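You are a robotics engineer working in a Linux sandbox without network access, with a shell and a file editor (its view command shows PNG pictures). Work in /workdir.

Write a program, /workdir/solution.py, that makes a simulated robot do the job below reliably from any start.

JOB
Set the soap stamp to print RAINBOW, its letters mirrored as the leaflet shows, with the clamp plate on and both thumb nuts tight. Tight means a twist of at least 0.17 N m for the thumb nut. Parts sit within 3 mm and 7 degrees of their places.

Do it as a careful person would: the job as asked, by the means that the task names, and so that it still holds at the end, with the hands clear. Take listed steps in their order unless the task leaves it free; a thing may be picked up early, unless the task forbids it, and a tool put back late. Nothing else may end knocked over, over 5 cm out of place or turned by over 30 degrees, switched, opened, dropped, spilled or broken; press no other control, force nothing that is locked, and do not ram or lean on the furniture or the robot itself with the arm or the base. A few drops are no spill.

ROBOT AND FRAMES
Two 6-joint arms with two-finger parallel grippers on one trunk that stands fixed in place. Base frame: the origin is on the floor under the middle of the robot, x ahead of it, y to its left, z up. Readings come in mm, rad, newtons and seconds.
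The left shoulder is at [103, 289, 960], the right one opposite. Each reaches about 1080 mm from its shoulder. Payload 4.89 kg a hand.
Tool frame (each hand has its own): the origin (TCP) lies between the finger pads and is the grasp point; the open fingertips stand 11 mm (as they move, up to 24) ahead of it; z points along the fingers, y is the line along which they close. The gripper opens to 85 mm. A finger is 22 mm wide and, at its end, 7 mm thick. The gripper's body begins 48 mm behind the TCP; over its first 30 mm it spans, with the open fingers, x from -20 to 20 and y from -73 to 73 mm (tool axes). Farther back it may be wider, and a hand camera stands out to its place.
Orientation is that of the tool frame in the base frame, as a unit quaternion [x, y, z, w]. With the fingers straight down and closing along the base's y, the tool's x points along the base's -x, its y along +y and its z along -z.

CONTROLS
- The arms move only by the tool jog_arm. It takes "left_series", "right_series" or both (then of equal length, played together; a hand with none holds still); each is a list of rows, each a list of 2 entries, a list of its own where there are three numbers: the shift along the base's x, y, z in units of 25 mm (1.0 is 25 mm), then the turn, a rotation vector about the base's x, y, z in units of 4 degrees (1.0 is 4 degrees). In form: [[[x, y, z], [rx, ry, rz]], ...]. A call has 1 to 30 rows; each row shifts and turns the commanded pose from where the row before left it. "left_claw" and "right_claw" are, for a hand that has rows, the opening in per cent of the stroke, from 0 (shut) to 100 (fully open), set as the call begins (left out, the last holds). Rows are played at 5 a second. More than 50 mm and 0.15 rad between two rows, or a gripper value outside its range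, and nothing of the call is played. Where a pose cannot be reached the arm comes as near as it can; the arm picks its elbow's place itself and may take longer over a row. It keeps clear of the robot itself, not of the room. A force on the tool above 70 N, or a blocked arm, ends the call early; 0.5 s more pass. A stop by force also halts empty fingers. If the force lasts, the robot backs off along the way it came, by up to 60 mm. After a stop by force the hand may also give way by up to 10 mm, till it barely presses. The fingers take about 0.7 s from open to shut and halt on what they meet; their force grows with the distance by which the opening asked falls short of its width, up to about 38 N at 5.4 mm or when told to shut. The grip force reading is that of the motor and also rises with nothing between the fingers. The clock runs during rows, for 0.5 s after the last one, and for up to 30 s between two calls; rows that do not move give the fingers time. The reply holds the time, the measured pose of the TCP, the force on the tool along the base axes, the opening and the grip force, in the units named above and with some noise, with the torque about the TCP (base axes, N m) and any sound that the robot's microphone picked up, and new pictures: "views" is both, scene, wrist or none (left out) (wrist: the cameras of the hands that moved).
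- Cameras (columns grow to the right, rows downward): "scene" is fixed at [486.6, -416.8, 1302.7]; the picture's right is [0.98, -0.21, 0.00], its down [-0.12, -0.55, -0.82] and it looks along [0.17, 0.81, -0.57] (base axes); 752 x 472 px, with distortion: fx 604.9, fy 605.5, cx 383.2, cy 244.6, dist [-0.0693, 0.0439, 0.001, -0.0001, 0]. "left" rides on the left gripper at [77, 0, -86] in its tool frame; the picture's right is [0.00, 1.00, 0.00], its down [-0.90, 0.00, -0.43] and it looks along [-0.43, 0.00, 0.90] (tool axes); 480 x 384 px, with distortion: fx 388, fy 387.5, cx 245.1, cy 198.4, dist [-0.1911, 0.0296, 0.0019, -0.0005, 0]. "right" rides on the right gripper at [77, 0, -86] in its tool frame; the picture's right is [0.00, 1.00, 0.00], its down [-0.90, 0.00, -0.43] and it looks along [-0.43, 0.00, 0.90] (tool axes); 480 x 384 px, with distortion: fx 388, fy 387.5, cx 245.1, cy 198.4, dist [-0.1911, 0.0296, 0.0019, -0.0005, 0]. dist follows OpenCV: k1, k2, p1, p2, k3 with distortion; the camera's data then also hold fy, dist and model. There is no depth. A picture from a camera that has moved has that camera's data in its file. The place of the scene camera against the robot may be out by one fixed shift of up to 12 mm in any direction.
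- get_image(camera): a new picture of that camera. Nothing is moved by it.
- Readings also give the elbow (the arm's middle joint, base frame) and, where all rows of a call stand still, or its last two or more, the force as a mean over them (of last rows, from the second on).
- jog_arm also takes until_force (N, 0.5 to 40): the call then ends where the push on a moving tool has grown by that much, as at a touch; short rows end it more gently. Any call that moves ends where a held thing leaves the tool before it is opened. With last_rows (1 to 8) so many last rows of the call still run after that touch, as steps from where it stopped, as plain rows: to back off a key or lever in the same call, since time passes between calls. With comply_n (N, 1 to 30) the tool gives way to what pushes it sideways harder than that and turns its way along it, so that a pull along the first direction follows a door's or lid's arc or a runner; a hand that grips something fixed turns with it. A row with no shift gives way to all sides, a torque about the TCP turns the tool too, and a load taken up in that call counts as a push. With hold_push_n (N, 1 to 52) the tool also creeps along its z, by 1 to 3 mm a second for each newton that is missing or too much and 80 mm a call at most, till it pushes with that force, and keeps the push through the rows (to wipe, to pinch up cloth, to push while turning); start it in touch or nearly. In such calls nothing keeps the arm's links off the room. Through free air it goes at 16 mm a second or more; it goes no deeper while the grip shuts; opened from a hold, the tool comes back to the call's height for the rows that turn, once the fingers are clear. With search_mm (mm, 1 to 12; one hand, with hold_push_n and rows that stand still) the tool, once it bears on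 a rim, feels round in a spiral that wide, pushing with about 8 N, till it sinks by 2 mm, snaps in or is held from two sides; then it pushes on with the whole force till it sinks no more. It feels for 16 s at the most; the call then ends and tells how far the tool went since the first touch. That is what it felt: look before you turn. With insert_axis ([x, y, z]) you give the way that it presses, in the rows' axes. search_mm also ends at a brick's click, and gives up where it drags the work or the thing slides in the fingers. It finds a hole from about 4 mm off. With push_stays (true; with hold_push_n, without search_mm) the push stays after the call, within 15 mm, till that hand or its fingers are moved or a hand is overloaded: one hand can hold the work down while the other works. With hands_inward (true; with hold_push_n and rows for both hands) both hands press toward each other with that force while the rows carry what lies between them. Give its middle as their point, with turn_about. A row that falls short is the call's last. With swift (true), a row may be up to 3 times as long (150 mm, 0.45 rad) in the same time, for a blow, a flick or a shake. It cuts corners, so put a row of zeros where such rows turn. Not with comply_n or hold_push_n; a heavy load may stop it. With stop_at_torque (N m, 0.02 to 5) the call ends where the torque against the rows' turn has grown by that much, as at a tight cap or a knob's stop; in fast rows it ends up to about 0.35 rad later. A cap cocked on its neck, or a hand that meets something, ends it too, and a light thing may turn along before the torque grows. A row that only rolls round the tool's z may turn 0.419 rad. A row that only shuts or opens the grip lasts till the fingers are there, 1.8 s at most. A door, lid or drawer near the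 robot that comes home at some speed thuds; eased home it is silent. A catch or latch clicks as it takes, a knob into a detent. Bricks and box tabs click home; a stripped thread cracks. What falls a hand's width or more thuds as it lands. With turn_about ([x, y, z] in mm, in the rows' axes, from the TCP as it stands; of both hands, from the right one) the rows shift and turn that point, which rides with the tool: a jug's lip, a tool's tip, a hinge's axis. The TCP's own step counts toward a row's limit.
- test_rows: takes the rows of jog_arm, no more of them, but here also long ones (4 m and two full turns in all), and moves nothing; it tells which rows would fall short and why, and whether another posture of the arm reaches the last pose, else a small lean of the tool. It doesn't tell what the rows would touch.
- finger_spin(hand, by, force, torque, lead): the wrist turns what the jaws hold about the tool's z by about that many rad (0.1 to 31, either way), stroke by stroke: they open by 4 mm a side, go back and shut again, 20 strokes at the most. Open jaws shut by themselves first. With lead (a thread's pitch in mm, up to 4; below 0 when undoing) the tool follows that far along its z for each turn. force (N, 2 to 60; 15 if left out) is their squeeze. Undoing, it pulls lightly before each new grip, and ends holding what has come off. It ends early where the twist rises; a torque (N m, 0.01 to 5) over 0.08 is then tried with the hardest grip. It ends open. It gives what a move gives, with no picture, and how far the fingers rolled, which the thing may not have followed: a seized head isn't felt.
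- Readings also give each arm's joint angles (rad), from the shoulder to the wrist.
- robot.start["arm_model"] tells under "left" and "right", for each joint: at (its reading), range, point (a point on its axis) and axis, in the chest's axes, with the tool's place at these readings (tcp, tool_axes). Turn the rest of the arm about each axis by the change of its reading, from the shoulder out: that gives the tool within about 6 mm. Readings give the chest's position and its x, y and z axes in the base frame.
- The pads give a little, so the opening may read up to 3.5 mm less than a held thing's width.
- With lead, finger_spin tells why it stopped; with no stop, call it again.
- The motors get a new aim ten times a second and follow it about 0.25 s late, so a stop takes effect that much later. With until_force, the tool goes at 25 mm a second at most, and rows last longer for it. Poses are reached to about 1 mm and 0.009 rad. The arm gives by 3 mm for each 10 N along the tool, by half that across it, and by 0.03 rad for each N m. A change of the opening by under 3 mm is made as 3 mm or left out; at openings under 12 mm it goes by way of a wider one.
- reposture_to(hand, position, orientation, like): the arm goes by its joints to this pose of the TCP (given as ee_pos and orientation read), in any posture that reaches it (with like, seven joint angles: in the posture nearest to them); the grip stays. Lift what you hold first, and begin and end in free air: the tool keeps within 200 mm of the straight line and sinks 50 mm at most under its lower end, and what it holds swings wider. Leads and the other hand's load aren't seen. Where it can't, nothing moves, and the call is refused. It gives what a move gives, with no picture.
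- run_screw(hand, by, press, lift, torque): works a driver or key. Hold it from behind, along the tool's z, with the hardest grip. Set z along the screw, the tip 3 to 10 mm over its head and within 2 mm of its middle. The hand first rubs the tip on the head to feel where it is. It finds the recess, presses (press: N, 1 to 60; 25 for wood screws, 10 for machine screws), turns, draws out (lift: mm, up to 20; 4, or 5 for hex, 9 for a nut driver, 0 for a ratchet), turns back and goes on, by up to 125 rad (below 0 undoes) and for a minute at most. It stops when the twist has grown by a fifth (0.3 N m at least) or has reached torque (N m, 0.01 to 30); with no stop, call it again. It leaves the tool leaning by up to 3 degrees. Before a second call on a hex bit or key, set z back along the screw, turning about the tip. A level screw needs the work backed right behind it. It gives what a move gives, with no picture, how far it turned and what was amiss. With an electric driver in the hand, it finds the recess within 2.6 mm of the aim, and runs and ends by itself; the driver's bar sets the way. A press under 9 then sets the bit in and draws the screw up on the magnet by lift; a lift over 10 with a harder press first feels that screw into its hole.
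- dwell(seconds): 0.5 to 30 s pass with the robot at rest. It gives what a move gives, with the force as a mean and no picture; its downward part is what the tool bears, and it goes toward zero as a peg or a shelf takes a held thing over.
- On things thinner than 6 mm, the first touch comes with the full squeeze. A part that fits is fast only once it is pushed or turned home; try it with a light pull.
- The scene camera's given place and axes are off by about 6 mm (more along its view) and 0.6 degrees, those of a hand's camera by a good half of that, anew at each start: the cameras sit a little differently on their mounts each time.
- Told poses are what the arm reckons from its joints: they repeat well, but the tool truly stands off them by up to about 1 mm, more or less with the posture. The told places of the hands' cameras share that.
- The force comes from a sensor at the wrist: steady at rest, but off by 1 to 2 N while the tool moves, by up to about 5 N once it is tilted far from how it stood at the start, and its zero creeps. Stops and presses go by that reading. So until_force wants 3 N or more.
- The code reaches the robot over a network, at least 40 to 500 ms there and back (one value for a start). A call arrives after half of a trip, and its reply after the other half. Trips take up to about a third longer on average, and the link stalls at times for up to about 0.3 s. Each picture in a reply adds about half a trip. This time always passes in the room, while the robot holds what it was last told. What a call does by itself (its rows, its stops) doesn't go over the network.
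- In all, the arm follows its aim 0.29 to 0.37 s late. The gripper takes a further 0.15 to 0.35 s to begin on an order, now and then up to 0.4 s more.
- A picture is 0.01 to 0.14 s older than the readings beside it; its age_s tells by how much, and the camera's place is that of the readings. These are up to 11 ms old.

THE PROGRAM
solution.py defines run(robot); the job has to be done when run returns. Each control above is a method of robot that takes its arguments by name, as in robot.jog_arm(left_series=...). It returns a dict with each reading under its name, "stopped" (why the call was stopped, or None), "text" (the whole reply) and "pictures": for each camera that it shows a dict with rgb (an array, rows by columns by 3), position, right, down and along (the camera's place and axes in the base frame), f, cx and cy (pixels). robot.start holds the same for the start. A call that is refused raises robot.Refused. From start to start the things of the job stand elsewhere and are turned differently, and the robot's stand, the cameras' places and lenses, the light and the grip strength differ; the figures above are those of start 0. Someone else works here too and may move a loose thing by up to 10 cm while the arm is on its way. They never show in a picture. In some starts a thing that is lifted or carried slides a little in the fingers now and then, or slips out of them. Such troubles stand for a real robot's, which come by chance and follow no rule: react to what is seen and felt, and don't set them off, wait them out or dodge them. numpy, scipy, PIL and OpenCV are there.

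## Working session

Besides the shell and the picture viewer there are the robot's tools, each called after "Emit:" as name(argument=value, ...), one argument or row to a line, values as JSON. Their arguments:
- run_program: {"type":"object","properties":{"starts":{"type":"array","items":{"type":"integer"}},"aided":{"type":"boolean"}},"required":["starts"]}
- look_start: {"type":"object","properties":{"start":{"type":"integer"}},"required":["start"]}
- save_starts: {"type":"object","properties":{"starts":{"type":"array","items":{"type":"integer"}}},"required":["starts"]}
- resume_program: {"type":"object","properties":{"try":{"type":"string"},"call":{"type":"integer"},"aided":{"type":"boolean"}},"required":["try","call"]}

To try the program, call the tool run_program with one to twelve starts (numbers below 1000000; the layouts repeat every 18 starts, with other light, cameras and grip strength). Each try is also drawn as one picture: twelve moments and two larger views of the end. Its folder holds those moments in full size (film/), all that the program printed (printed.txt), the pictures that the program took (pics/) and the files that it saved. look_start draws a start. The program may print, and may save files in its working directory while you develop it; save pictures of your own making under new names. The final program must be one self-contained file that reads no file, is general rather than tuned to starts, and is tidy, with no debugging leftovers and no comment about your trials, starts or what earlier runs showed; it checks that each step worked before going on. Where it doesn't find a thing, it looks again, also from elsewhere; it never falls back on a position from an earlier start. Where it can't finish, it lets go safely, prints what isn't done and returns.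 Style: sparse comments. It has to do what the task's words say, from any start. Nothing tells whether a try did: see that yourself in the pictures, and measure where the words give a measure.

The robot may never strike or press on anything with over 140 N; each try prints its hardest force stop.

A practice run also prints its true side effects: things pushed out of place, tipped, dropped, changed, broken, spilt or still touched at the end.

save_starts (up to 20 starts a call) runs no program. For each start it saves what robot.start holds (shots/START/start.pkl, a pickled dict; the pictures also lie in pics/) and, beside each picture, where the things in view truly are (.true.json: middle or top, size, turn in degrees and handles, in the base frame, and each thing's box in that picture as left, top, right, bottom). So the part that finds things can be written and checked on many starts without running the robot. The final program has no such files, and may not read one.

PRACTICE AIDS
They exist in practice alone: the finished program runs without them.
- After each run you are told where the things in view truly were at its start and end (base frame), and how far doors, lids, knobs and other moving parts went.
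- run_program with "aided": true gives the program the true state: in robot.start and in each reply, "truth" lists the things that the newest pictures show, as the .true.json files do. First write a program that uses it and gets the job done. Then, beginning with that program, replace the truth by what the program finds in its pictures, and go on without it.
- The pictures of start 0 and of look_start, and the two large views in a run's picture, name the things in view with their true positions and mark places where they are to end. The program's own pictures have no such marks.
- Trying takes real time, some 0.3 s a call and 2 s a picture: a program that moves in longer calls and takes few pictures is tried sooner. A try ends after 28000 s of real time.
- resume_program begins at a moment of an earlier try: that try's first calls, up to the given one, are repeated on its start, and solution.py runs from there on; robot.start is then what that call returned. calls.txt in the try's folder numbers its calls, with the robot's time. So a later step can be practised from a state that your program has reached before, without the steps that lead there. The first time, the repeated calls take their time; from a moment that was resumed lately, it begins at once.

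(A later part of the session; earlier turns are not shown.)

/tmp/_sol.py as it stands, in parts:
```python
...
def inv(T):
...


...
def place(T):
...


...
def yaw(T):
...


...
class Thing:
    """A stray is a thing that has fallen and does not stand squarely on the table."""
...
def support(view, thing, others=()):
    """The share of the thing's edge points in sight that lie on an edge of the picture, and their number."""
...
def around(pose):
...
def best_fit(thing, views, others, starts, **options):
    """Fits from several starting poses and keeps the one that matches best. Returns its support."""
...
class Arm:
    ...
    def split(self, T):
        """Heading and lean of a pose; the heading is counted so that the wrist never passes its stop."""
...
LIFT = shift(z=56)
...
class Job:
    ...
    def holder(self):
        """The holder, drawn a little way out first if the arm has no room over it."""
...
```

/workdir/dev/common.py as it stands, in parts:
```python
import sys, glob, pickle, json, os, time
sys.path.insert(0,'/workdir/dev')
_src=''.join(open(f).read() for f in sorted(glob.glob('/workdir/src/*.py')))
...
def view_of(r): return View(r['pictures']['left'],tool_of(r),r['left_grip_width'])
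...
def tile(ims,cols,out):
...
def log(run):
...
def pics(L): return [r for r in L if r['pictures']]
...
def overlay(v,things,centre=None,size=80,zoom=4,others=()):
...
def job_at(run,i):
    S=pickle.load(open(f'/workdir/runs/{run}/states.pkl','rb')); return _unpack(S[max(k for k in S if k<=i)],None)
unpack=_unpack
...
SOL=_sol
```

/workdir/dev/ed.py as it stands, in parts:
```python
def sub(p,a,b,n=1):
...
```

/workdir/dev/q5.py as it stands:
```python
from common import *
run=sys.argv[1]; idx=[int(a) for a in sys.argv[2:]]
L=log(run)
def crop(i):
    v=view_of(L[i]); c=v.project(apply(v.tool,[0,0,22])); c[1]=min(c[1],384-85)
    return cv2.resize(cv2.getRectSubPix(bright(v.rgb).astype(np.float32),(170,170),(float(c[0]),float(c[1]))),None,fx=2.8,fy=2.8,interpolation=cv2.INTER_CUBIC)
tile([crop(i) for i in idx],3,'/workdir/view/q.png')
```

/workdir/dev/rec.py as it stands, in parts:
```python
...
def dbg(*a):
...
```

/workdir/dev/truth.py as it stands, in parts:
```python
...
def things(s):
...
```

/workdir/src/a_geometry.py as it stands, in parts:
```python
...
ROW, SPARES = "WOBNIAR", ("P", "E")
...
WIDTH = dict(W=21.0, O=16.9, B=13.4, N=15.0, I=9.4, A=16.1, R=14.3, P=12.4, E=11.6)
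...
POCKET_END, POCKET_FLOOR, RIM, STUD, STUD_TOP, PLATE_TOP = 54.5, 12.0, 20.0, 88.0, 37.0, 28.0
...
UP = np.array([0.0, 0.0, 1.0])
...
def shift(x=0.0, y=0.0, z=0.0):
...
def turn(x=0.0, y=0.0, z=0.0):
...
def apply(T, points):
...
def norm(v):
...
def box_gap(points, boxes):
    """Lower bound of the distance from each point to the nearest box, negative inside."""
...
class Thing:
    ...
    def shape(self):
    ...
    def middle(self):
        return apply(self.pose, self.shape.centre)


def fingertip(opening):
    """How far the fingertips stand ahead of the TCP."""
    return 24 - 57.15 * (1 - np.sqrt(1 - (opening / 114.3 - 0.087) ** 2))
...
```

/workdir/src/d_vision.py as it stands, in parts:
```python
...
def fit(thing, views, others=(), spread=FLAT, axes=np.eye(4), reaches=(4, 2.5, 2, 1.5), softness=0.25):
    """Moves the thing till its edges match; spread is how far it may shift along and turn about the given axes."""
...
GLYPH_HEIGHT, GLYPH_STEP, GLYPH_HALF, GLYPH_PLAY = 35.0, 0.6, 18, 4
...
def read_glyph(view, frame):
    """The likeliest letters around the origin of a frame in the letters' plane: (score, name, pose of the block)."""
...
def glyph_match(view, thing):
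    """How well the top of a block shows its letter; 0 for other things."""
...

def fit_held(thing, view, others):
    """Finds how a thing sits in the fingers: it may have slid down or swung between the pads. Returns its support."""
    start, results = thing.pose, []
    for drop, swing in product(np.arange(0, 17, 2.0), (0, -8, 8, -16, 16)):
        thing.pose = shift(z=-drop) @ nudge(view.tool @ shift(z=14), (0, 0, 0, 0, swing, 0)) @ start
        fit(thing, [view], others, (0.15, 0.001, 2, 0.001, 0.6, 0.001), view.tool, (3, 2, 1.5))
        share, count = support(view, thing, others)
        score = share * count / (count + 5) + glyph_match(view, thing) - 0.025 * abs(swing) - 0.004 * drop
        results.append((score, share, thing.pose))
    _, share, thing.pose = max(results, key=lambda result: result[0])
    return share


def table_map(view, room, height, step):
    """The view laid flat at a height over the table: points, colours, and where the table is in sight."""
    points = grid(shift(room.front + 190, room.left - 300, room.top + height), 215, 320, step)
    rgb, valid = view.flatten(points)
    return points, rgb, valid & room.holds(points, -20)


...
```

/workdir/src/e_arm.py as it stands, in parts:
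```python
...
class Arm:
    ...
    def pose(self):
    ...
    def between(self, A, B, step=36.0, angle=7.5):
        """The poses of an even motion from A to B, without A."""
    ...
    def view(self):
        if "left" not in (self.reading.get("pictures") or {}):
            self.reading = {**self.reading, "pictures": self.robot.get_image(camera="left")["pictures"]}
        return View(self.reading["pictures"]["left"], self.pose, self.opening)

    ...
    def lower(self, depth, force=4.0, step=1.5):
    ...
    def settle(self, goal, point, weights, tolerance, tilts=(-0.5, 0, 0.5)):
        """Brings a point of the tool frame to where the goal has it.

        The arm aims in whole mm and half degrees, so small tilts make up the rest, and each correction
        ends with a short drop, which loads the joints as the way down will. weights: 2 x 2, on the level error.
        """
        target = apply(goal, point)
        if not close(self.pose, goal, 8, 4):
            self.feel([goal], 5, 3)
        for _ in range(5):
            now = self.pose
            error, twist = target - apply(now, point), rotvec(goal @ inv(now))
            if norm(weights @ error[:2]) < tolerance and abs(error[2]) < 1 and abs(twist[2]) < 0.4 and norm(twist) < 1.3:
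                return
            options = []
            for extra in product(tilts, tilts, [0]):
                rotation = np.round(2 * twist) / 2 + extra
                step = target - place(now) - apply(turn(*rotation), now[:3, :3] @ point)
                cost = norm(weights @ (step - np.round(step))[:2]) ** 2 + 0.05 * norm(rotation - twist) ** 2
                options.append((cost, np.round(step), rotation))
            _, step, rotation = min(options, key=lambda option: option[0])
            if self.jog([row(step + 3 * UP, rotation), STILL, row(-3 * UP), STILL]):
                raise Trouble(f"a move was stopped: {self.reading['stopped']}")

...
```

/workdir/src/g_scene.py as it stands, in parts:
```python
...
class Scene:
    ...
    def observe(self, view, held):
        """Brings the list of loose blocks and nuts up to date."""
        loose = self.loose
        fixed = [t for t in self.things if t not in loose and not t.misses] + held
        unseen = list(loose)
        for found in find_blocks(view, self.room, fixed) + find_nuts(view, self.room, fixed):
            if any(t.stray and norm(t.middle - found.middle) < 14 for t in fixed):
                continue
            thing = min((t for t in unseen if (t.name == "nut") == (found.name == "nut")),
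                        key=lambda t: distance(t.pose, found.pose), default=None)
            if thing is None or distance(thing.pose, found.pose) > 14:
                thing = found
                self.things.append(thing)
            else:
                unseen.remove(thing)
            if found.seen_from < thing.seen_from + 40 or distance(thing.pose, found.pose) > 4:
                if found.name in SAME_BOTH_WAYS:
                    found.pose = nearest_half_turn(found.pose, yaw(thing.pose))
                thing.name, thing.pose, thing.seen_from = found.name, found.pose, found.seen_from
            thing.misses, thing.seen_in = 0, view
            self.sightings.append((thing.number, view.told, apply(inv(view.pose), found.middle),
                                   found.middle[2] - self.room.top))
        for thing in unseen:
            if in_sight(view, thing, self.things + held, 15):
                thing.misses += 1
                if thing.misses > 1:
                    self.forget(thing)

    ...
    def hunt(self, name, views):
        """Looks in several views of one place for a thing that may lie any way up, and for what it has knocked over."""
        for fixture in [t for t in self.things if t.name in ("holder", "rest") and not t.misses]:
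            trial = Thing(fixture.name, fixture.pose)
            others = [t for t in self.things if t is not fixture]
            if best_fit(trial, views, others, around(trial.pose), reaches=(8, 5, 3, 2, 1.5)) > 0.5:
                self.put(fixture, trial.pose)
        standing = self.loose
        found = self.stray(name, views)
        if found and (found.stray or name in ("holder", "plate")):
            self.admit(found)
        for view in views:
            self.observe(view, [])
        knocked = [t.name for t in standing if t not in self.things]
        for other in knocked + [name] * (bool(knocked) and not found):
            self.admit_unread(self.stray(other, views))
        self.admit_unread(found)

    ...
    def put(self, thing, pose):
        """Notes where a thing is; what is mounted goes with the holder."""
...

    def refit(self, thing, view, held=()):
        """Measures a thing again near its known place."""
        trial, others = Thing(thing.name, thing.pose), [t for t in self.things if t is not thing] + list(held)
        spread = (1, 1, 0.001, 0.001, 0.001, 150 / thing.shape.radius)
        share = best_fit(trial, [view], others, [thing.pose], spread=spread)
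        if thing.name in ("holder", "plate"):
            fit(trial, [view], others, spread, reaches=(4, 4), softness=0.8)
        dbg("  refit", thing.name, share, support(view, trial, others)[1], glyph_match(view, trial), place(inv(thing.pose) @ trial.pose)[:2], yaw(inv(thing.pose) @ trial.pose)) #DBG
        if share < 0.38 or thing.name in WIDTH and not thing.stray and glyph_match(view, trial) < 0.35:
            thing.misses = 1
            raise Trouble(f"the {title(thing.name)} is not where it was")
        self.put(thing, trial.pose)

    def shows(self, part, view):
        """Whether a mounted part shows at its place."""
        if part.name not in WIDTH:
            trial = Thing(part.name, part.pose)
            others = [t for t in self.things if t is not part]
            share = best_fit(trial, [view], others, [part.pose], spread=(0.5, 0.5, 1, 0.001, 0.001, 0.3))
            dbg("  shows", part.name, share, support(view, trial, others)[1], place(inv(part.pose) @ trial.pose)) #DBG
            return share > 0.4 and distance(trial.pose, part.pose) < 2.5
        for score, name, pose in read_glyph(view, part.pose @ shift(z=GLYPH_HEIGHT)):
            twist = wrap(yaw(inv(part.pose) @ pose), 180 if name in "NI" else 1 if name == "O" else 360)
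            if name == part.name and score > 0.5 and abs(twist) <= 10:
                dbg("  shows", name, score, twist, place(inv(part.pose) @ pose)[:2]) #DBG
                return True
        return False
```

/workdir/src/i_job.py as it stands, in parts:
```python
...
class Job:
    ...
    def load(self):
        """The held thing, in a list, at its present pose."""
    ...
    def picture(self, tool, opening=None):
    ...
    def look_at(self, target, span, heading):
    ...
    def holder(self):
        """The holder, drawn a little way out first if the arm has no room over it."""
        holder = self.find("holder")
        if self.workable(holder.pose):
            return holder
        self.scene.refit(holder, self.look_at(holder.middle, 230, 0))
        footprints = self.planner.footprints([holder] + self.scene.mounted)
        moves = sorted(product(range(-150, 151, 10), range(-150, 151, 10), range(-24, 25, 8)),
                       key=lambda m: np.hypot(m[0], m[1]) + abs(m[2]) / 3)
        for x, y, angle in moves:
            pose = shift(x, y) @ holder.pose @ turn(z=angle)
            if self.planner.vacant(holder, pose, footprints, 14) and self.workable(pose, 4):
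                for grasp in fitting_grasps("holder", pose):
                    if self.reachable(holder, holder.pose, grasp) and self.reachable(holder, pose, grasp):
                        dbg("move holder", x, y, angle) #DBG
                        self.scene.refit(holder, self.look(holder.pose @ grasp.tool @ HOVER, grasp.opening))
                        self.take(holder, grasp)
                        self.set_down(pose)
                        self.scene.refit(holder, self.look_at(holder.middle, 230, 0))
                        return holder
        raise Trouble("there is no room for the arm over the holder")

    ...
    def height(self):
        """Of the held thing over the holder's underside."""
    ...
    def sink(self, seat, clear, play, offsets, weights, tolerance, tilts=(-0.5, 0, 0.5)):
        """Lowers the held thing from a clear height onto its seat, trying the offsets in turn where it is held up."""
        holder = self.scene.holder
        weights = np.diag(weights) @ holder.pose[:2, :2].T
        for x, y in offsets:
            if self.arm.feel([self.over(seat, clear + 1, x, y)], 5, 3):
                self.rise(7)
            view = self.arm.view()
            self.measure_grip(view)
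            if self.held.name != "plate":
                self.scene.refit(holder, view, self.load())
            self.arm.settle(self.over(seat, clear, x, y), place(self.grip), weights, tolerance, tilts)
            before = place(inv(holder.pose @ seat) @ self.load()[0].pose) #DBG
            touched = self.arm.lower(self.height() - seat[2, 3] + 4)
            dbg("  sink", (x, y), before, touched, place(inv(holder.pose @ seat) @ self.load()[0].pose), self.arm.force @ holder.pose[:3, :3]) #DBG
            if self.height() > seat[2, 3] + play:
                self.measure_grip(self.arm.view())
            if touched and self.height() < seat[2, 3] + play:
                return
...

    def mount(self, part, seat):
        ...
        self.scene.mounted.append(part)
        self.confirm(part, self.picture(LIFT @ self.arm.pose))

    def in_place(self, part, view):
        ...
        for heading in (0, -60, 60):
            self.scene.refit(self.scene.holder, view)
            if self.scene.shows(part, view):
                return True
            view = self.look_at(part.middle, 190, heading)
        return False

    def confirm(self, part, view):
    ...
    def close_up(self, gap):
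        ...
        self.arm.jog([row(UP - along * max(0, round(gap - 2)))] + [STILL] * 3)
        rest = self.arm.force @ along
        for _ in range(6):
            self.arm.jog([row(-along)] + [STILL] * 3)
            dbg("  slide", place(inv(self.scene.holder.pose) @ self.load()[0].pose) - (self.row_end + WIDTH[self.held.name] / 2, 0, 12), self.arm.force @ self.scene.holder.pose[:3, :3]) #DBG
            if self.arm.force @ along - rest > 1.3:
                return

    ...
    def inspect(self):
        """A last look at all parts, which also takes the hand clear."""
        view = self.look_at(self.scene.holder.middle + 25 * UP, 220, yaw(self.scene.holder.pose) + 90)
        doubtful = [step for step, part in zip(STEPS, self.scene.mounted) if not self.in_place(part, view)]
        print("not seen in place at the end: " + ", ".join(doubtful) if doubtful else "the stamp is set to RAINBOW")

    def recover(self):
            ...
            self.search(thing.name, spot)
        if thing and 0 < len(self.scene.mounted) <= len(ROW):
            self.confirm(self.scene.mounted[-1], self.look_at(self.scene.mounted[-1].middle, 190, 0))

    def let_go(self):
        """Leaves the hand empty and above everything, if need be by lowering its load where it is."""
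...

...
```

View /workdir/view/q.png

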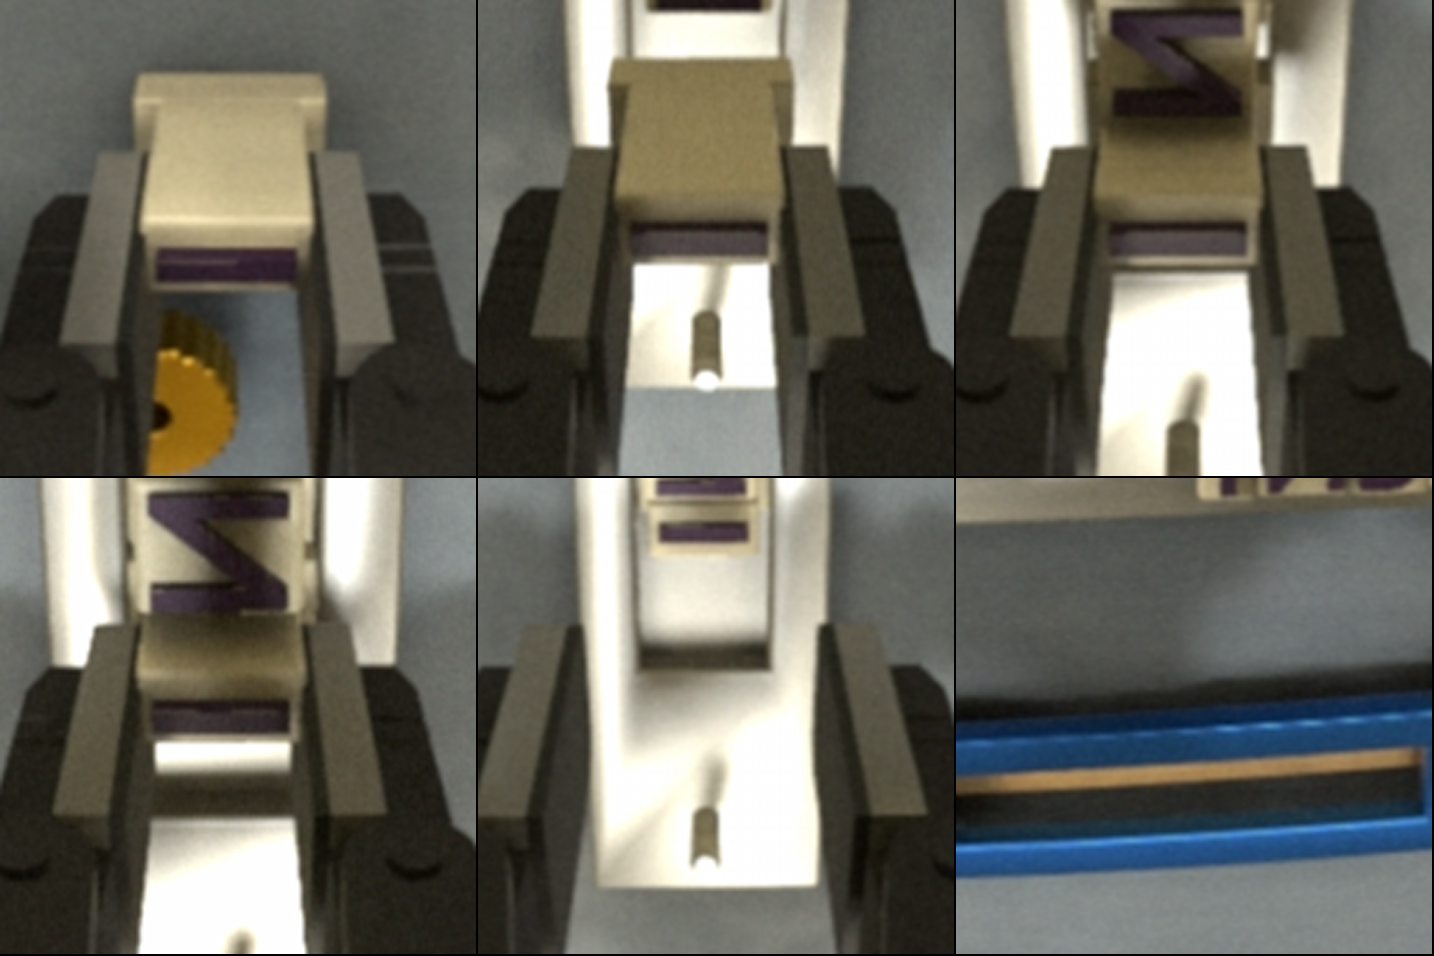

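```bash
cd /workdir && for s in 94 90; do grep -v "^\[[0-9]*\]   first\|refit holder" runs/026_start$s/dbg.txt | cut -c1-130 | sed -n '/CHECKPOINT 8/,$p' | grep -v "shows [A-Z]\|spin" | head -$((s==94?34:9)); echo; done; python3 - <<'E'
import glob,re,numpy as np
A=[]
for f in glob.glob('/workdir/runs/01[4-7]*/dbg.txt')+glob.glob('/workdir/runs/026*/dbg.txt'):
    for l in open(f):
        w=l.split()
        if len(w)>2 and w[1]=='grip':
            v=[float(x) for x in re.findall(r'-?\d+\.?\d*',l.split(' '+w[2]+' ',1)[1])]
            if abs(v[-2])>1.5 or abs(v[-1])>2.5: A.append(f"{f.split('/')[-2][-2:]}{w[0]}{w[2]}:{v[0]},x{v[-4]:.1f},z{v[-2]:.1f},s{v[-1]:.0f}")
print(' '.join(A))
E
```

```text
[148] CHECKPOINT 8 t 306.0
[149] take nut [633.3  225.73 750.15] 0 0 heading, lean ((-90.00000001373354), array([-0., -0.])) 25 37 t 308.1
[155]   grip nut 0.6 44 0.0 [0.01 0.   0.37] -0.03
[157]   grip nut 0.6 44 0.0 [-0.01  0.   -0.28] -0.06
[159]   sink (0, 0) [ 0.15 -0.01  5.69] True [-0.25  0.19  0.89] [ 0.9   0.57 -1.9 ]
[166]   shows nut 0.54 69 [-0.22 -0.27  0.26]
[166] CHECKPOINT 9 t 494.7
[167] take nut [629.37 431.62 750.31] 0 0 heading, lean ((89.99999998621925), array([9., 0.])) 25 37 t 499.5
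[170] TROUBLE the fingers missed the nut [629.6 419.1 770.4] 36.9
[170] CHECKPOINT 9 t 506.6
[175]   stray nut [0.81 0.79 0.86] [685.37 471.51 750.31] [-0.01  0.02  1.  ] [0.81, 0.82, 0.75, 0.75, 0.81, 0.8, 0.21, 0.26]
[175]   stray nut [0.2  0.4  0.19] [745.15 551.82 760.35] [-0.17  0.82 -0.54] [0.26, 0.21, 0.23, 0.24, 0.22, 0.22, 0.26, 0.26]
[176] take nut [685.29 470.91 750.31] 0 0 heading, lean ((-59.99999995152942), array([23.38, 13.5 ])) 25 37 t 539.6
[182]   grip nut 0.54 48 0.0 [ 0.    0.   -1.91] 0.0
[185]   grip nut 0.63 48 0.0 [-0.    0.   -2.01] 0.07
[185]   down True [-0.08 -0.29  1.69] 0 ((-60.00000372340416), array([23.44, 13.53]))
[188] take nut [701.77 369.12 750.31] 0 0 heading, lean ((-60.0000000140172), array([-0., -0.])) 25 37 t 560.4
[194]   grip nut 0.68 47 0.0 [-0.02  0.   -0.66] -0.18
[196]   grip nut 0.63 47 0.0 [-0.02  0.   -0.64] -0.15
[198]   sink (0, 0) [-0.11 -0.18  6.05] True [0.01 0.01 3.95] [0.37 1.05 1.5 ]
[199]   grip nut 0.58 47 0.0 [-0.01  0.   -0.41] -0.04
[202]   grip nut 0.7 47 0.0 [-0.01  0.   -0.62] -0.13
[204]   sink (1, 0) [-0.81 -0.82  6.42] True [-0.62 -0.94  3.72] [0.82 1.29 1.  ]
[205]   grip nut 0.6 47 0.0 [-0.02  0.   -0.47] -0.17
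[208]   grip nut 0.66 47 0.0 [-0.01  0.    0.02] -0.14
[210]   sink (-1, 0) [1.   0.5  6.68] True [0.77 0.48 3.08] [0.44 0.84 1.1 ]
[211]   grip nut 0.51 47 0.0 [-0.01  0.   -0.42] -0.05
[214]   grip nut 0.65 47 0.0 [-0.01  0.   -0.6 ] -0.17
[218]   sink (0, 1) [ 0.98 -0.95  6.6 ] True [ 0.91 -1.23  3.8 ] [0.01 1.32 1.  ]
[219]   grip nut 0.55 47 0.0 [-0.02  0.   -0.37] -0.08
[222]   grip nut 0.65 47 0.0 [-0.06 -0.01 -0.22] -0.24
[225]   sink (0, -1) [-0.57  1.05  6.12] True [-0.6   0.91  3.52] [0.36 0.96 0.8 ]
[226]   grip nut 0.58 47 0.0 [-0.01  0.   -0.52] -0.13
[229]   grip nut 0.55 47 0.0 [-0.02  0.   -0.14] -0.13

[137] CHECKPOINT 8 t 279.6
[138] take nut [598.12 497.92 748.97] 0 0 heading, lean ((60.00000003037886), array([15.59, -9.  ])) 25 37 t 285.4
[144]   grip nut 0.71 65 0.0 [ 0.61 -0.01 -0.27] 0.04
[147]   grip nut 0.66 71 0.0 [ 0.01 -0.   -0.21] 0.0
[147]   down True [ 0.48 -0.02  0.09] 0 ((59.99999986717258), array([15.31, -8.84]))
[150] take nut [593.09 435.74 748.97] 0 0 heading, lean ((59.99999997093616), array([ 0., -0.])) 25 37 t 305.7
[156]   grip nut 0.57 69 0.0 [ 0.02 -0.    0.18] -0.08
[158]   grip nut 0.6 69 0.0 [ 0.01 -0.   -0.32] -0.1
[160]   sink (0, 0) [ 0.14 -0.    7.03] True [-0.1  -0.32  0.63] [-0.01 -0.1  -0.8 ]

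84[117]A:0.5,x-0.0,z-1.8,s-0 65[13]holder:0.61,x-0.3,z0.6,s7 65[16]holder:0.62,x0.3,z0.2,s7 65[26]W:0.75,x0.5,z0.4,s7 65[29]W:0.75,x0.2,z-0.1,s7 65[36]W:0.69,x0.4,z0.0,s7 65[38]W:0.65,x-0.3,z0.1,s7 65[53]O:0.63,x0.8,z0.1,s7 65[55]O:0.66,x0.4,z0.1,s7 65[62]O:0.63,x-0.3,z-0.1,s7 65[65]O:0.63,x-0.3,z0.0,s7 65[72]O:0.61,x0.3,z-0.1,s7 65[75]O:0.62,x-0.0,z-1.2,s7 65[82]O:0.61,x0.2,z-0.4,s7 65[85]O:0.61,x-0.2,z0.2,s7 65[92]O:0.6,x-0.5,z1.2,s7 65[95]O:0.61,x-0.2,z-1.2,s7 65[106]B:0.39,x-0.2,z-0.7,s7 65[106]B:0.66,x0.7,z1.3,s105 65[108]B:0.73,x0.4,z1.3,s7 65[115]B:0.66,x-0.3,z-1.3,s7 65[118]B:0.69,x0.1,z-0.1,s7 65[120]B:0.68,x0.3,z-0.1,s7 65[123]B:0.72,x-0.4,z0.1,s7 65[137]N:0.75,x-0.1,z0.2,s7 65[139]N:0.57,x-0.0,z-0.8,s7 65[154]I:0.67,x1.1,z0.7,s7 65[156]I:0.67,x-0.2,z-1.3,s7 65[160]I:0.74,x0.1,z1.1,s7 65[163]I:0.64,x0.1,z0.6,s7 65[166]I:0.6,x-0.2,z-0.1,s7 65[169]I:0.64,x0.2,z-0.1,s7 65[180]A:0.67,x-0.4,z0.1,s7 65[182]A:0.51,x-0.0,z-0.4,s7 65[182]A:0.68,x-0.1,z-2.6,s105 65[184]A:0.51,x0.7,z0.3,s7 65[184]A:0.78,x0.6,z4.0,s105 65[187]A:0.68,x0.1,z0.1,s7 65[195]A:0.68,x-0.2,z0.1,s7 65[197]A:0.46,x-0.4,z-0.4,s7 65[197]A:0.59,x0.5,z-1.1,s105 65[199]A:0.38,x-0.4,z0.2,s7 65[199]A:0.78,x-0.1,z2.1,s105 65[202]A:0.67,x-0.2,z0.2,s7 65[210]A:0.71,x-0.6,z-0.1,s7 65[212]A:0.6,x0.3,z-0.1,s7 65[214]A:0.73,x0.1,z0.3,s7 65[217]A:0.72,x0.3,z0.1,s7 65[225]A:0.64,x-0.5,z-0.1,s7 65[227]A:0.57,x0.3,z-0.3,s7 65[229]A:0.72,x-0.1,z0.2,s7 65[232]A:0.76,x0.1,z-0.8,s7 65[240]A:0.68,x-0.4,z0.2,s7 65[242]A:0.59,x0.2,z-0.5,s7 65[244]A:0.72,x-0.4,z-0.8,s7 65[247]A:0.79,x-0.2,z0.2,s7 65[255]A:0.65,x-0.5,z0.1,s7 65[257]A:0.57,x0.0,z-0.4,s7 63[124]R:0.83,x-0.1,z1.6,s-0 63[126]R:0.68,x0.0,z2.7,s-0 71[165]plate:0.63,x-0.0,z2.8,s-0 64[12]W:0.67,x0.7,z0.4,s7 64[14]W:0.64,x-0.2,z-1.4,s7 64[32]O:0.57,x0.6,z-0.5,s7 64[34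]O:0.51,x-0.2,z0.3,s7 64[34]O:0.63,x-0.1,z3.3,s105 64[50]B:0.82,x-0.2,z-0.1,s7 64[52]B:0.57,x0.5,z-0.2,s7 68[15]W:0.76,x-0.7,z-0.5,s7 68[17]W:0.73,x0.0,z-0.1,s7 68[33]O:0.6,x-0.8,z0.0,s7 68[35]O:0.62,x-0.3,z-0.2,s7 68[50]B:0.71,x-0.2,z-0.5,s7 68[52]B:0.5,x0.1,z-0.1,s7 68[52]B:0.53,x-0.5,z1.3,s105 68[55]B:0.53,x-0.2,z0.1,s7 68[55]B:0.6,x0.5,z16.1,s105 68[70]N:0.58,x-0.0,z0.1,s7 68[72]N:0.6,x-0.3,z-0.9,s7 68[75]N:0.61,x0.2,z-0.2,s7 68[78]N:0.57,x0.1,z0.0,s7 68[81]N:0.58,x-0.0,z0.0,s7 68[84]N:0.61,x0.1,z0.0,s7 68[99]I:0.68,x-1.1,z-1.3,s7 68[101]I:0.64,x-0.2,z-0.3,s7 68[117]A:0.8,x0.1,z-0.7,s7 68[119]A:0.58,x0.1,z0.9,s7 68[132]R:0.67,x-0.6,z0.1,s7 68[134]R:0.69,x-0.2,z-0.6,s7 68[141]R:0.66,x0.0,z-0.0,s7 68[144]R:0.63,x0.1,z-0.1,s7 68[147]R:0.69,x-0.2,z0.2,s7 68[151]R:0.58,x0.3,z1.3,s7 68[154]R:0.73,x-0.1,z-1.4,s7 68[167]plate:0.73,x0.1,z-0.2,s7 68[170]plate:0.71,x0.1,z1.7,s7 68[180]nut:0.6,x-0.3,z-0.3,s7 68[182]nut:0.6,x0.1,z-0.4,s7 85[92]N:0.79,x-0.1,z2.7,s-0 85[94]N:0.54,x0.0,z3.9,s0 85[167]R:0.59,x-0.0,z2.6,s0 85[181]plate:0.67,x0.1,z2.8,s-0 71[12]W:0.62,x0.7,z-1.1,s7 71[14]W:0.64,x0.1,z-0.1,s7 71[30]O:0.73,x-0.3,z-0.2,s7 71[32]O:0.53,x0.0,z0.3,s7 71[32]O:0.6,x-0.1,z13.7,s105 80[154]I:0.38,x-0.0,z2.4,s0 80[177]A:0.41,x-0.0,z1.6,s0 80[180]A:0.5,x0.0,z5.0,s0 80[193]R:0.71,x0.1,z1.6,s0 80[195]R:0.76,x-0.1,z1.6,s-0 80[206]plate:0.73,x0.0,z-2.3,s0 76[35]O:0.74,x0.2,z1.5,s1 76[53]B:0.34,x-0.0,z2.2,s-0 76[80]N:0.43,x-0.2,z2.9,s-1 76[82]N:0.49,x-0.1,z2.8,s-0 76[145]R:0.39,x-0.0,z2.5,s-0 76[151]R:0.4,x0.0,z2.9,s0 76[153]R:0.48,x-0.0,z2.5,s-0 76[166]plate:0.63,x-0.1,z2.2,s-1 76[169]plate:0.72,x-0.1,z2.0,s-1 70[15]W:0.8,x-0.1,z-0.7,s7 70[17]W:0.71,x0.2,z-0.4,s7 70[19]W:0.72,x0.0,z1.3,s7 70[22]W:0.7,x-0.3,z-0.8,s7 70[25]W:0.69,x-0.0,z1.0,s7 70[28]W:0.67,x0.2,z0.1,s7 70[41]O:0.76,x-0.1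,z-0.2,s7 70[43]O:0.53,x0.0,z0.4,s7 70[43]O:0.55,x0.0,z0.6,s105 70[47]O:0.58,x0.0,z0.2,s7 70[50]O:0.58,x-0.1,z0.0,s7 70[54]O:0.52,x-0.1,z0.1,s7 70[54]O:0.54,x-0.1,z1.2,s105 70[57]O:0.54,x0.1,z0.1,s7 70[57]O:0.56,x0.3,z13.2,s105 86[13]W:0.88,x0.1,z1.8,s0 65[138]A:0.65,x-0.1,z3.3,s-0 65[177]nut:0.66,x0.0,z3.4,s0 65[179]nut:0.7,x0.0,z3.1,s-0 74[151]plate:0.76,x-0.0,z1.9,s1 74[154]plate:0.64,x0.0,z2.7,s0 88[67]N:0.23,x-0.0,z1.9,s0 88[127]R:0.34,x-0.0,z3.3,s0 56[12]W:0.71,x0.3,z-0.4,s7 56[14]W:0.63,x0.3,z0.3,s7 56[28]O:0.76,x0.5,z-0.1,s7 56[31]O:0.7,x-0.2,z0.0,s7 56[38]O:0.58,x0.7,z0.4,s7 56[40]O:0.61,x0.0,z0.3,s7 56[44]O:0.65,x-0.4,z-0.7,s7 56[47]O:0.63,x0.2,z-0.1,s7 56[49]O:0.64,x-0.0,z1.3,s7 56[52]O:0.63,x0.1,z0.2,s7 56[67]B:0.78,x-0.1,z-0.2,s7 56[69]B:0.55,x0.3,z-0.3,s7 56[69]B:0.61,x0.2,z16.3,s105 82[58]B:0.46,x-0.0,z2.0,s0 82[155]R:0.75,x3.5,z1.0,s8 82[175]plate:0.66,x-0.0,z2.0,s1 82[178]plate:0.65,x0.0,z1.9,s1 82[182]plate:0.59,x0.1,z1.9,s1 82[185]plate:0.68,x0.0,z1.8,s1 82[189]plate:0.66,x-0.1,z2.5,s0 72[13]W:0.44,x0.1,z1.6,s0 72[97]I:0.72,x-0.0,z1.8,s-0 72[99]I:0.73,x0.0,z1.7,s0 72[155]plate:0.7,x-0.0,z1.8,s1 72[168]plate:0.68,x-0.0,z1.6,s-0 40[157]plate:0.69,x-0.1,z2.1,s0 40[160]plate:0.62,x-0.0,z2.0,s1 73[47]B:0.47,x-0.0,z2.6,s-0 73[162]plate:0.75,x0.0,z2.0,s1 73[165]plate:0.62,x-0.0,z2.0,s0 87[55]B:0.88,x-0.1,z-1.6,s-0 87[57]B:0.62,x-0.1,z-1.7,s-0 87[84]N:0.36,x-0.0,z2.2,s-0 87[216]I:0.68,x-0.2,z2.6,s-0 87[218]I:0.49,x0.0,z1.8,s0 87[276]plate:0.59,x0.0,z1.7,s1 87[308]nut:0.54,x0.0,z2.5,s-0 87[310]nut:0.54,x0.0,z3.0,s-0 57[101]B:0.58,x-3.3,z-2.5,s-8 57[136]N:0.45,x3.5,z0.1,s8 57[172]I:0.59,x0.0,z2.3,s0 57[220]plate:0.74,x0.1,z2.1,s1 57[13]W:0.79,x0.0,z-0.7,s7 57[15]W:0.79,x-0.0,z0.1,s7 57[32]O:0.69,x-0.7,z0.1,s7 57[34]O:0.68,x0.2,z-0.8,s7 57[47]B:0.69,x-0.7,z0.2,s7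 57[49]B:0.68,x0.0,z0.2,s7 57[51]B:0.68,x-0.2,z1.4,s7 57[54]B:0.65,x0.1,z0.1,s7 57[62]B:0.76,x0.3,z-0.1,s7 57[64]B:0.57,x-0.2,z-0.1,s7 57[77]N:0.65,x-0.6,z0.8,s7 57[79]N:0.68,x-0.2,z0.2,s7 57[84]N:0.77,x0.1,z1.6,s7 57[87]N:0.71,x0.2,z0.1,s7 40[35]O:0.55,x-0.0,z-1.9,s-0 40[72]N:0.51,x0.0,z1.5,s0 40[88]I:0.59,x0.2,z2.1,s1 40[90]I:0.79,x-0.0,z4.0,s-0 40[116]A:0.71,x-0.1,z-1.6,s-0 88[13]W:0.32,x-0.0,z-1.7,s-0 88[81]I:0.71,x-0.2,z2.2,s-1 88[125]R:0.61,x0.1,z2.0,s0 88[127]R:0.36,x0.0,z2.1,s-0 88[138]plate:0.71,x-0.0,z1.8,s1 88[170]nut:0.39,x-0.9,z1.8,s0 91[32]O:0.74,x0.3,z3.5,s1 91[34]O:0.72,x0.3,z3.7,s1 91[79]N:0.69,x0.1,z15.1,s0 92[86]I:0.42,x-0.2,z4.7,s-0 92[88]I:0.55,x-0.0,z5.0,s0 92[92]I:0.56,x-3.4,z1.9,s-8 92[100]I:0.54,x-0.8,z5.9,s0 98[13]W:0.65,x-0.1,z3.1,s-0 98[15]W:0.42,x-0.2,z3.7,s-0 98[75]N:0.48,x-0.1,z3.3,s-0 98[77]N:0.61,x0.0,z3.4,s0 98[96]I:0.69,x-0.0,z1.8,s-0 98[139]plate:0.67,x-0.1,z2.6,s0 98[142]plate:0.69,x-0.0,z1.6,s1 94[141]plate:0.6,x-0.0,z3.1,s0 94[144]plate:0.63,x0.0,z2.2,s0 94[182]nut:0.54,x0.0,z-1.9,s0 94[185]nut:0.63,x-0.0,z-2.0,s0 96[128]R:0.74,x0.2,z4.4,s1 96[130]R:0.65,x0.3,z4.1,s1 96[133]R:0.66,x3.5,z4.3,s8 96[136]R:0.81,x0.5,z3.9,s-0 96[146]plate:0.76,x-0.1,z2.5,s-0 96[149]plate:0.68,x-0.1,z2.5,s0 97[48]B:0.74,x0.1,z1.6,s0 97[123]plate:0.69,x0.0,z2.5,s1 95[13]W:0.47,x-0.1,z-1.5,s-0 95[123]R:0.81,x-0.1,z1.6,s-0 93[43]W:0.79,x-0.0,z-1.6,s0 93[168]plate:0.56,x-0.0,z3.0,s-0 93[182]plate:0.66,x0.0,z2.9,s-0 93[187]plate:0.62,x-0.3,z6.2,s-2 93[193]plate:0.68,x-0.2,z3.9,s-1 90[14]W:0.4,x-0.1,z-1.8,s-0
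```

```bash
cd /workdir && sed -n '/^\[188\] take/,$p' runs/026_start94/dbg.txt | grep "holder\|sink\|TROUB\|take\|down" | cut -c1-110 | head -40; python3 dev/q5.py 026_start94 155 157 194 196 199 205
```

```text
[188] take nut [701.77 369.12 750.31] 0 0 heading, lean ((-60.0000000140172), array([-0., -0.])) 25 37 t 560.4
[194]   refit holder 0.79 81 0.0 [0.18 1.29] -1.46
[196]   refit holder 0.79 61 0.0 [-0.13 -0.05] 0.03
[198]   sink (0, 0) [-0.11 -0.18  6.05] True [0.01 0.01 3.95] [0.37 1.05 1.5 ]
[202]   refit holder 0.84 60 0.0 [-0.18  0.02] 0.03
[204]   sink (1, 0) [-0.81 -0.82  6.42] True [-0.62 -0.94  3.72] [0.82 1.29 1.  ]
[208]   refit holder 0.82 60 0.0 [ 0.05 -0.26] -0.05
[210]   sink (-1, 0) [1.   0.5  6.68] True [0.77 0.48 3.08] [0.44 0.84 1.1 ]
[214]   refit holder 0.85 60 0.0 [-0.02  0.28] 0.04
[218]   sink (0, 1) [ 0.98 -0.95  6.6 ] True [ 0.91 -1.23  3.8 ] [0.01 1.32 1.  ]
[222]   refit holder 0.84 59 0.0 [-0.1  -0.24] 0.01
[225]   sink (0, -1) [-0.57  1.05  6.12] True [-0.6   0.91  3.52] [0.36 0.96 0.8 ]
[229]   refit holder 0.81 54 0.0 [-0.25  0.18] 0.05
[230]   sink (2, 0) [-1.14 -1.23  7.24] True [-1.36 -1.25  3.24] [0.37 1.05 0.5 ]
[234]   refit holder 0.88 54 0.0 [0.3  0.18] -0.02
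[236]   sink (-2, 0) [1.43 1.18 6.69] True [1.39 1.04 3.89] [0.4  1.25 1.3 ]
[238] TROUBLE the nut did not go in [740.8  60.4 808. ] 23.2
[244]   down True [ 0.27 -0.14  0.23] 0 ((-1.491052071752243), array([0.01, 0.31]))
[250] take nut [752.46  -1.23 750.31] 0 0 heading, lean ((120.00000005435538), array([0., 0.])) 25 37 t 655.0
[256]   refit holder 0.81 81 0.0 [ 0.08 -0.06] 0.06
[258]   refit holder 0.8 60 0.0 [-0.2   0.08] -0.03
[259]   sink (0, 0) [0.29 0.06 6.93] True [ 0.73  0.19 -0.27] [0.54 0.83 1.  ]
[266]   refit holder 0.78 67 0.0 [-1.42 -0.45] -0.05
[267]   refit holder 0.84 173 0.0 [1.05 0.15] -0.04
[267]   refit holder 0.84 172 0.0 [-0.06 -0.  ] -0.0
[267]   refit holder 0.84 172 0.0 [-0.01  0.  ] 0.0
[267]   refit holder 0.84 172 0.0 [-0.01 -0.  ] -0.0
[267]   refit holder 0.84 172 0.0 [-0. -0.] 0.0
[267]   refit holder 0.84 172 0.0 [-0.  0.] 0.0
[267]   refit holder 0.84 172 0.0 [-0. -0.] 0.0
[267]   refit holder 0.84 172 0.0 [-0. -0.] -0.0
[267]   refit holder 0.84 172 0.0 [0. 0.] 0.0
[267]   refit holder 0.84 172 0.0 [ 0. -0.] -0.0
```

```bash
cd /workdir && cat > dev/q6.py <<'E'
from common import *
run='026_start94'; L=log(run)
ims=[]
for i in (194,196,256,258):
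    job=job_at(run,238 if i<240 else 238); v=view_of(L[i]); H=job.scene.holder
    ims.append(overlay(v,[H]+job.scene.mounted[7:8],None,zoom=1.55,others=job.scene.things))
    print(place(H.pose),yaw(H.pose),place(inv(H.pose)@v.tool), job.arm.split(v.tool))
tile(ims,2,'/workdir/view/q.png')
E
python3 dev/q6.py
```

```text
[726.85 145.85 741.31] -80.82695881603208 [87.42 -0.29 84.99] (np.float64(-0.11459152082899138), array([0.23, 0.11]))
[726.85 145.85 741.31] -80.82695881603208 [88.42  0.26 67.89] (np.float64(-1.4896063566301194), array([-0.34,  0.23]))
[726.85 145.85 741.31] -80.82695881603208 [87.69 -4.89 84.09] (np.float64(-1.0658141036401503e-14), array([-0.34,  0.23]))
[726.85 145.85 741.31] -80.82695881603208 [88.09 -4.96 67.89] (np.float64(-7.105427357601002e-15), array([0.11, 0.11]))
```

```bash
cd /workdir && cat > dev/q7.py <<'E'
from common import *
run='026_start94'; L=log(run)
for i in (148,166,170,238,266):
    job=job_at(run,i); print(i,place(job.scene.holder.pose),round(yaw(job.scene.holder.pose),2))
job=job_at(run,170); H=job.scene.holder; ims=[]
views=[view_of(r) for r in pics(L[:176])[-3:]]
others=[t for t in job.scene.things if t is not H]
for st in around(H.pose):
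    t=Thing('holder',st); s=best_fit(t,views,others,[st],reaches=(8,5,3,2,1.5)); print(round(s,2),[support(v,t,others) for v in views],place(t.pose),yaw(t.pose))
for i in (194,196):
    v=view_of(L[i]); ims.append(overlay(v,[H]+job.scene.mounted[7:8],None,zoom=1.5,others=job.scene.things))
job=job_at(run,238); H=job.scene.holder
for i in (194,196):
    v=view_of(L[i]); ims.append(overlay(v,[H]+job.scene.mounted[7:8],None,zoom=1.5,others=job.scene.things))
tile(ims,2,'/workdir/view/q.png')
E
python3 dev/q7.py
```

```text
148 [722.83 144.78 741.15] -81.12
166 [722.75 145.25 741.31] -80.94
170 [722.75 145.25 741.31] -80.94
238 [726.85 145.85 741.31] -80.83
266 [722.09 146.65 741.22] -80.96
0.51 [(0.95513035567392, 8), (0.37866032623465046, 8), (0.0, 0)] [723.19 142.75 741.31] -81.09475560418417
0.71 [(0.7248121943337194, 12), (0.8629284415509496, 23), (0.0, 0)] [725.48 145.43 741.31] -79.45486992587176
0.55 [(0.983377850735717, 11), (0.45547821908371355, 22), (0.0, 0)] [724.06 143.93 741.31] -80.46820674837494
0.56 [(0.9694193901956719, 11), (0.4818580398679804, 22), (0.0, 0)] [725.03 144.02 741.31] -79.89087929970269
0.61 [(0.950612620721206, 11), (0.5642802239833085, 15), (0.0, 0)] [722.04 142.75 741.31] -81.7551086280215
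```

```bash
cd /workdir && cat > /tmp/e.py <<'E'
import sys; sys.path.insert(0,'/workdir/dev')
from ed import *
between('d_vision.py','def fit_held','def table_map','''def fit_held(thing, view, others):
    """Finds how a thing sits in the fingers, between which it may have slid down. Returns its support."""
    start, results = thing.pose, []
    for drop in np.arange(0, 19, 1.5):
        thing.pose = shift(z=-drop) @ start
        fit(thing, [view], others, (0.15, 0.001, 2, 0.001, 0.6, 0.001), view.tool, (3, 2, 1.5))
        share, count = support(view, thing, others)
        results.append((share * count / (count + 5) + glyph_match(view, thing) - 0.004 * drop, share, thing.pose))
    _, share, thing.pose = max(results, key=lambda result: result[0])
    return share


''')
between('g_scene.py','        for fixture in [t for t in self.things','        standing = ','''        for fixture in [t for t in self.things if t.name in ("holder", "rest") and not t.misses]:
            trial = Thing(fixture.name, fixture.pose)
            others = [t for t in self.things if t is not fixture]
            share = best_fit(trial, views, others, around(trial.pose), reaches=(8, 5, 3, 2, 1.5))
            if share > 0.5 and sum(support(view, trial, others)[1] for view in views) > 2 * len(fixture.shape.points):
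                self.put(fixture, trial.pose)
''')
sub('g_scene.py','''    def refit(self, thing, view, held=()):
        """Measures a thing again near its known place."""''','''    def refit(self, thing, view, held=(), wide=False):
        """Measures a thing again near its known place."""''')
sub('g_scene.py','''        share = best_fit(trial, [view], others, [thing.pose], spread=spread)
''','''        offsets = product((0, -3, 3, -6, 6, -9, 9), (0, -3, 3)) if wide else [(0, 0)]
        share = best_fit(trial, [view], others, [thing.pose @ shift(x, y) for x, y in offsets], spread=spread)
''')
sub('g_scene.py','''            if any(t.stray and norm(t.middle - found.middle) < 14 for t in fixed):
''','''            if any(t.stray and norm(t.middle - found.middle) < 14 or t.contains(found.middle) for t in fixed):
''')
sub('a_geometry.py','''        return apply(self.pose, self.shape.centre)
''','''        return apply(self.pose, self.shape.centre)

    def contains(self, point):
        return box_gap(apply(inv(self.pose), [point]), self.shape.boxes)[0] < 1
''')
sub('g_scene.py','''    def shows(self, part, view):
        """Whether a mounted part shows at its place."""''','''    def shows(self, part, view, least=0.5):
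        """Whether a mounted part shows at its place. least: the score that a letter needs."""''')
sub('g_scene.py','name == part.name and score > 0.5 and','name == part.name and score > least and')
sub('i_job.py','''            self.scene.refit(self.scene.holder, view)
            if self.scene.shows(part, view):
                return True
            view = self.look_at(part.middle, 190, heading)
        return False
''','''            if self.scene.shows(part, view):
                return True
            view = self.overview(heading)
        return self.scene.shows(part, view)
''')
sub('i_job.py','''        self.confirm(part, self.picture(LIFT @ self.arm.pose))
''','''        view = self.picture(LIFT @ self.arm.pose)
        self.scene.refit(self.scene.holder, view)
        self.confirm(part, view)

    def overview(self, swing=0):
        """A view of the whole holder, in which it is measured afresh."""
        holder = self.scene.holder
        view = self.look_at(holder.middle + 20 * UP, 220, yaw(holder.pose) + 90 + swing)
        self.scene.refit(holder, view, wide=True)
        return view
''')
sub('i_job.py','''        self.scene.refit(holder, self.look_at(holder.middle, 230, 0))
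        footprints''','''        self.overview()
        footprints''')
sub('i_job.py','''                        self.scene.refit(holder, self.look_at(holder.middle, 230, 0))
''','''                        self.overview()
''')
sub('i_job.py','''        view = self.look_at(self.scene.holder.middle + 25 * UP, 220, yaw(self.scene.holder.pose) + 90)
''','''        view = self.overview()
''')
between('i_job.py','        if thing and 0 < len(self.scene.mounted)','    def let_go','''        if self.scene.holder and not self.scene.holder.misses:
            self.review()

    def review(self):
        """Checks the end of the row: the last letter may have been knocked out, or the next have fallen into place."""
        scene, view = self.scene, self.overview()
        if 0 < len(scene.mounted) <= len(ROW):
            self.confirm(scene.mounted[-1], view)
        for name in ROW[len(scene.mounted):][:1]:
            part = Thing(name, scene.holder.pose @ shift(self.row_end + WIDTH[name] / 2 + 1, 0, POCKET_FLOOR))
            if scene.shows(part, view, 0.65):
                scene.things[:] = [t for t in scene.things if t.name != name and not (t.stray and t.contains(part.middle))]
                scene.things.append(part)
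                scene.mounted.append(part)

''')
sub('i_job.py','self.arm.lower(self.height() - seat[2, 3] + 4)','self.arm.lower(self.height() - seat[2, 3] + 7)')
sub('i_job.py','''        rest = self.arm.force @ along
''','''        limit = min(self.arm.force @ along + 1.3, 4)
''')
sub('i_job.py','if self.arm.force @ along - rest > 1.3:','if self.arm.force @ along > limit:')
sub('e_arm.py','''        target = apply(goal, point)
        if not close''','''        target, unloaded = apply(goal, point), self.force
        if not close''')
sub('e_arm.py','''            if norm(weights @ error[:2]) < tolerance and abs(error[2]) < 1 and abs(twist[2]) < 0.4 and norm(twist) < 1.3:
                return
''','''            there = norm(weights @ error[:2]) < tolerance and abs(error[2]) < 1
            if there and abs(twist[2]) < 0.4 and norm(twist) < 1.3 or norm(self.force - unloaded) > 4:
                return
''')
E
python3 /tmp/e.py; ./build.sh; cat > dev/q8.py <<'E'
from common import *
SOL.dbg=lambda *a:None
# false alarms of the adoption test, and the wide refit, on recorded views after each letter
res=[]
for run in ['026_start%d'%s for s in (90,91,93,94,95,96,97,98)]:
    L=log(run); S=pickle.load(open(f'/workdir/runs/{run}/states.pkl','rb'))
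    for k in S:
        job=unpack(S[k],None); n=len(job.scene.mounted)
        if 0<n<7 and L[k]['pictures']:
            v=view_of(L[k]); name=ROW[n]
            P=job.scene.holder.pose@shift(job.row_end+WIDTH[name]/2+1,0,POCKET_FLOOR+GLYPH_HEIGHT)
            res.append(max([s for s,nm,_ in read_glyph(v,P) if nm==name]+[0]))
    k=max(S); job=unpack(S[k],None); v=view_of(pics(L)[-1]); H=job.scene.holder; P0=H.pose.copy(); out=[]
    for d in (shift(),shift(7,0),shift(-5,4),shift(0,-4)@turn(z=1.5)):
        job.scene.put(H,P0@d); t0=time.time(); job.scene.refit(H,v,wide=True); out.append(place(inv(P0)@H.pose)[:2].round(1).tolist())
    print(run,out,round(time.time()-t0,1),[int(job.scene.shows(p,v,0.65)) for p in job.scene.mounted])
print(np.sort(res)[-8:])
E
python3 dev/q8.py
```

```text
1975 solution.py
026_start90 [[0.4, -0.3], [7.0, -0.4], [-4.0, 0.0], [2.5, -0.3]] 0.4 [1, 1, 1, 1, 0, 1, 1, 1, 1, 1]
026_start91 [[0.4, -0.4], [7.4, -0.4], [-4.6, -0.3], [-0.6, -0.5]] 0.4 [1, 1, 1, 1, 0, 1, 1, 1, 1, 1]
026_start93 [[-0.5, -0.4], [7.0, -0.4], [0.1, -0.4], [-0.6, -0.4]] 0.4 [1, 1, 1, 1, 0, 1, 1, 1, 1, 1]
026_start94 [[1.1, 0.1], [7.0, 0.1], [-6.7, 0.3], [-0.7, 0.1]] 0.4 [1, 1, 1, 1, 0, 1, 1, 1, 1, 1]
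026_start95 [[0.1, 0.1], [-0.4, 0.1], [2.4, 0.2], [-0.4, -2.0]] 0.4 [1, 1, 1, 1, 0, 1, 1, 0, 0, 1]
026_start96 [[0.0, -0.3], [7.0, -0.3], [0.9, -0.3], [-0.1, -0.2]] 0.4 [1, 1, 1, 1, 0, 1, 1, 1, 1, 1]
026_start97 [[-0.0, 0.1], [7.0, 0.1], [-5.2, 0.3], [-9.7, -4.0]] 0.4 [0, 0, 0, 0, 0, 0, 0, 0, 0, 0]
026_start98 [[-0.4, 0.1], [4.7, 0.1], [1.3, 0.1], [-2.2, -2.4]] 0.4 [1, 1, 1, 1, 0, 1, 1, 1, 0, 1]
[0.21 0.23 0.26 0.28 0.3  0.32 0.34 0.43]
```

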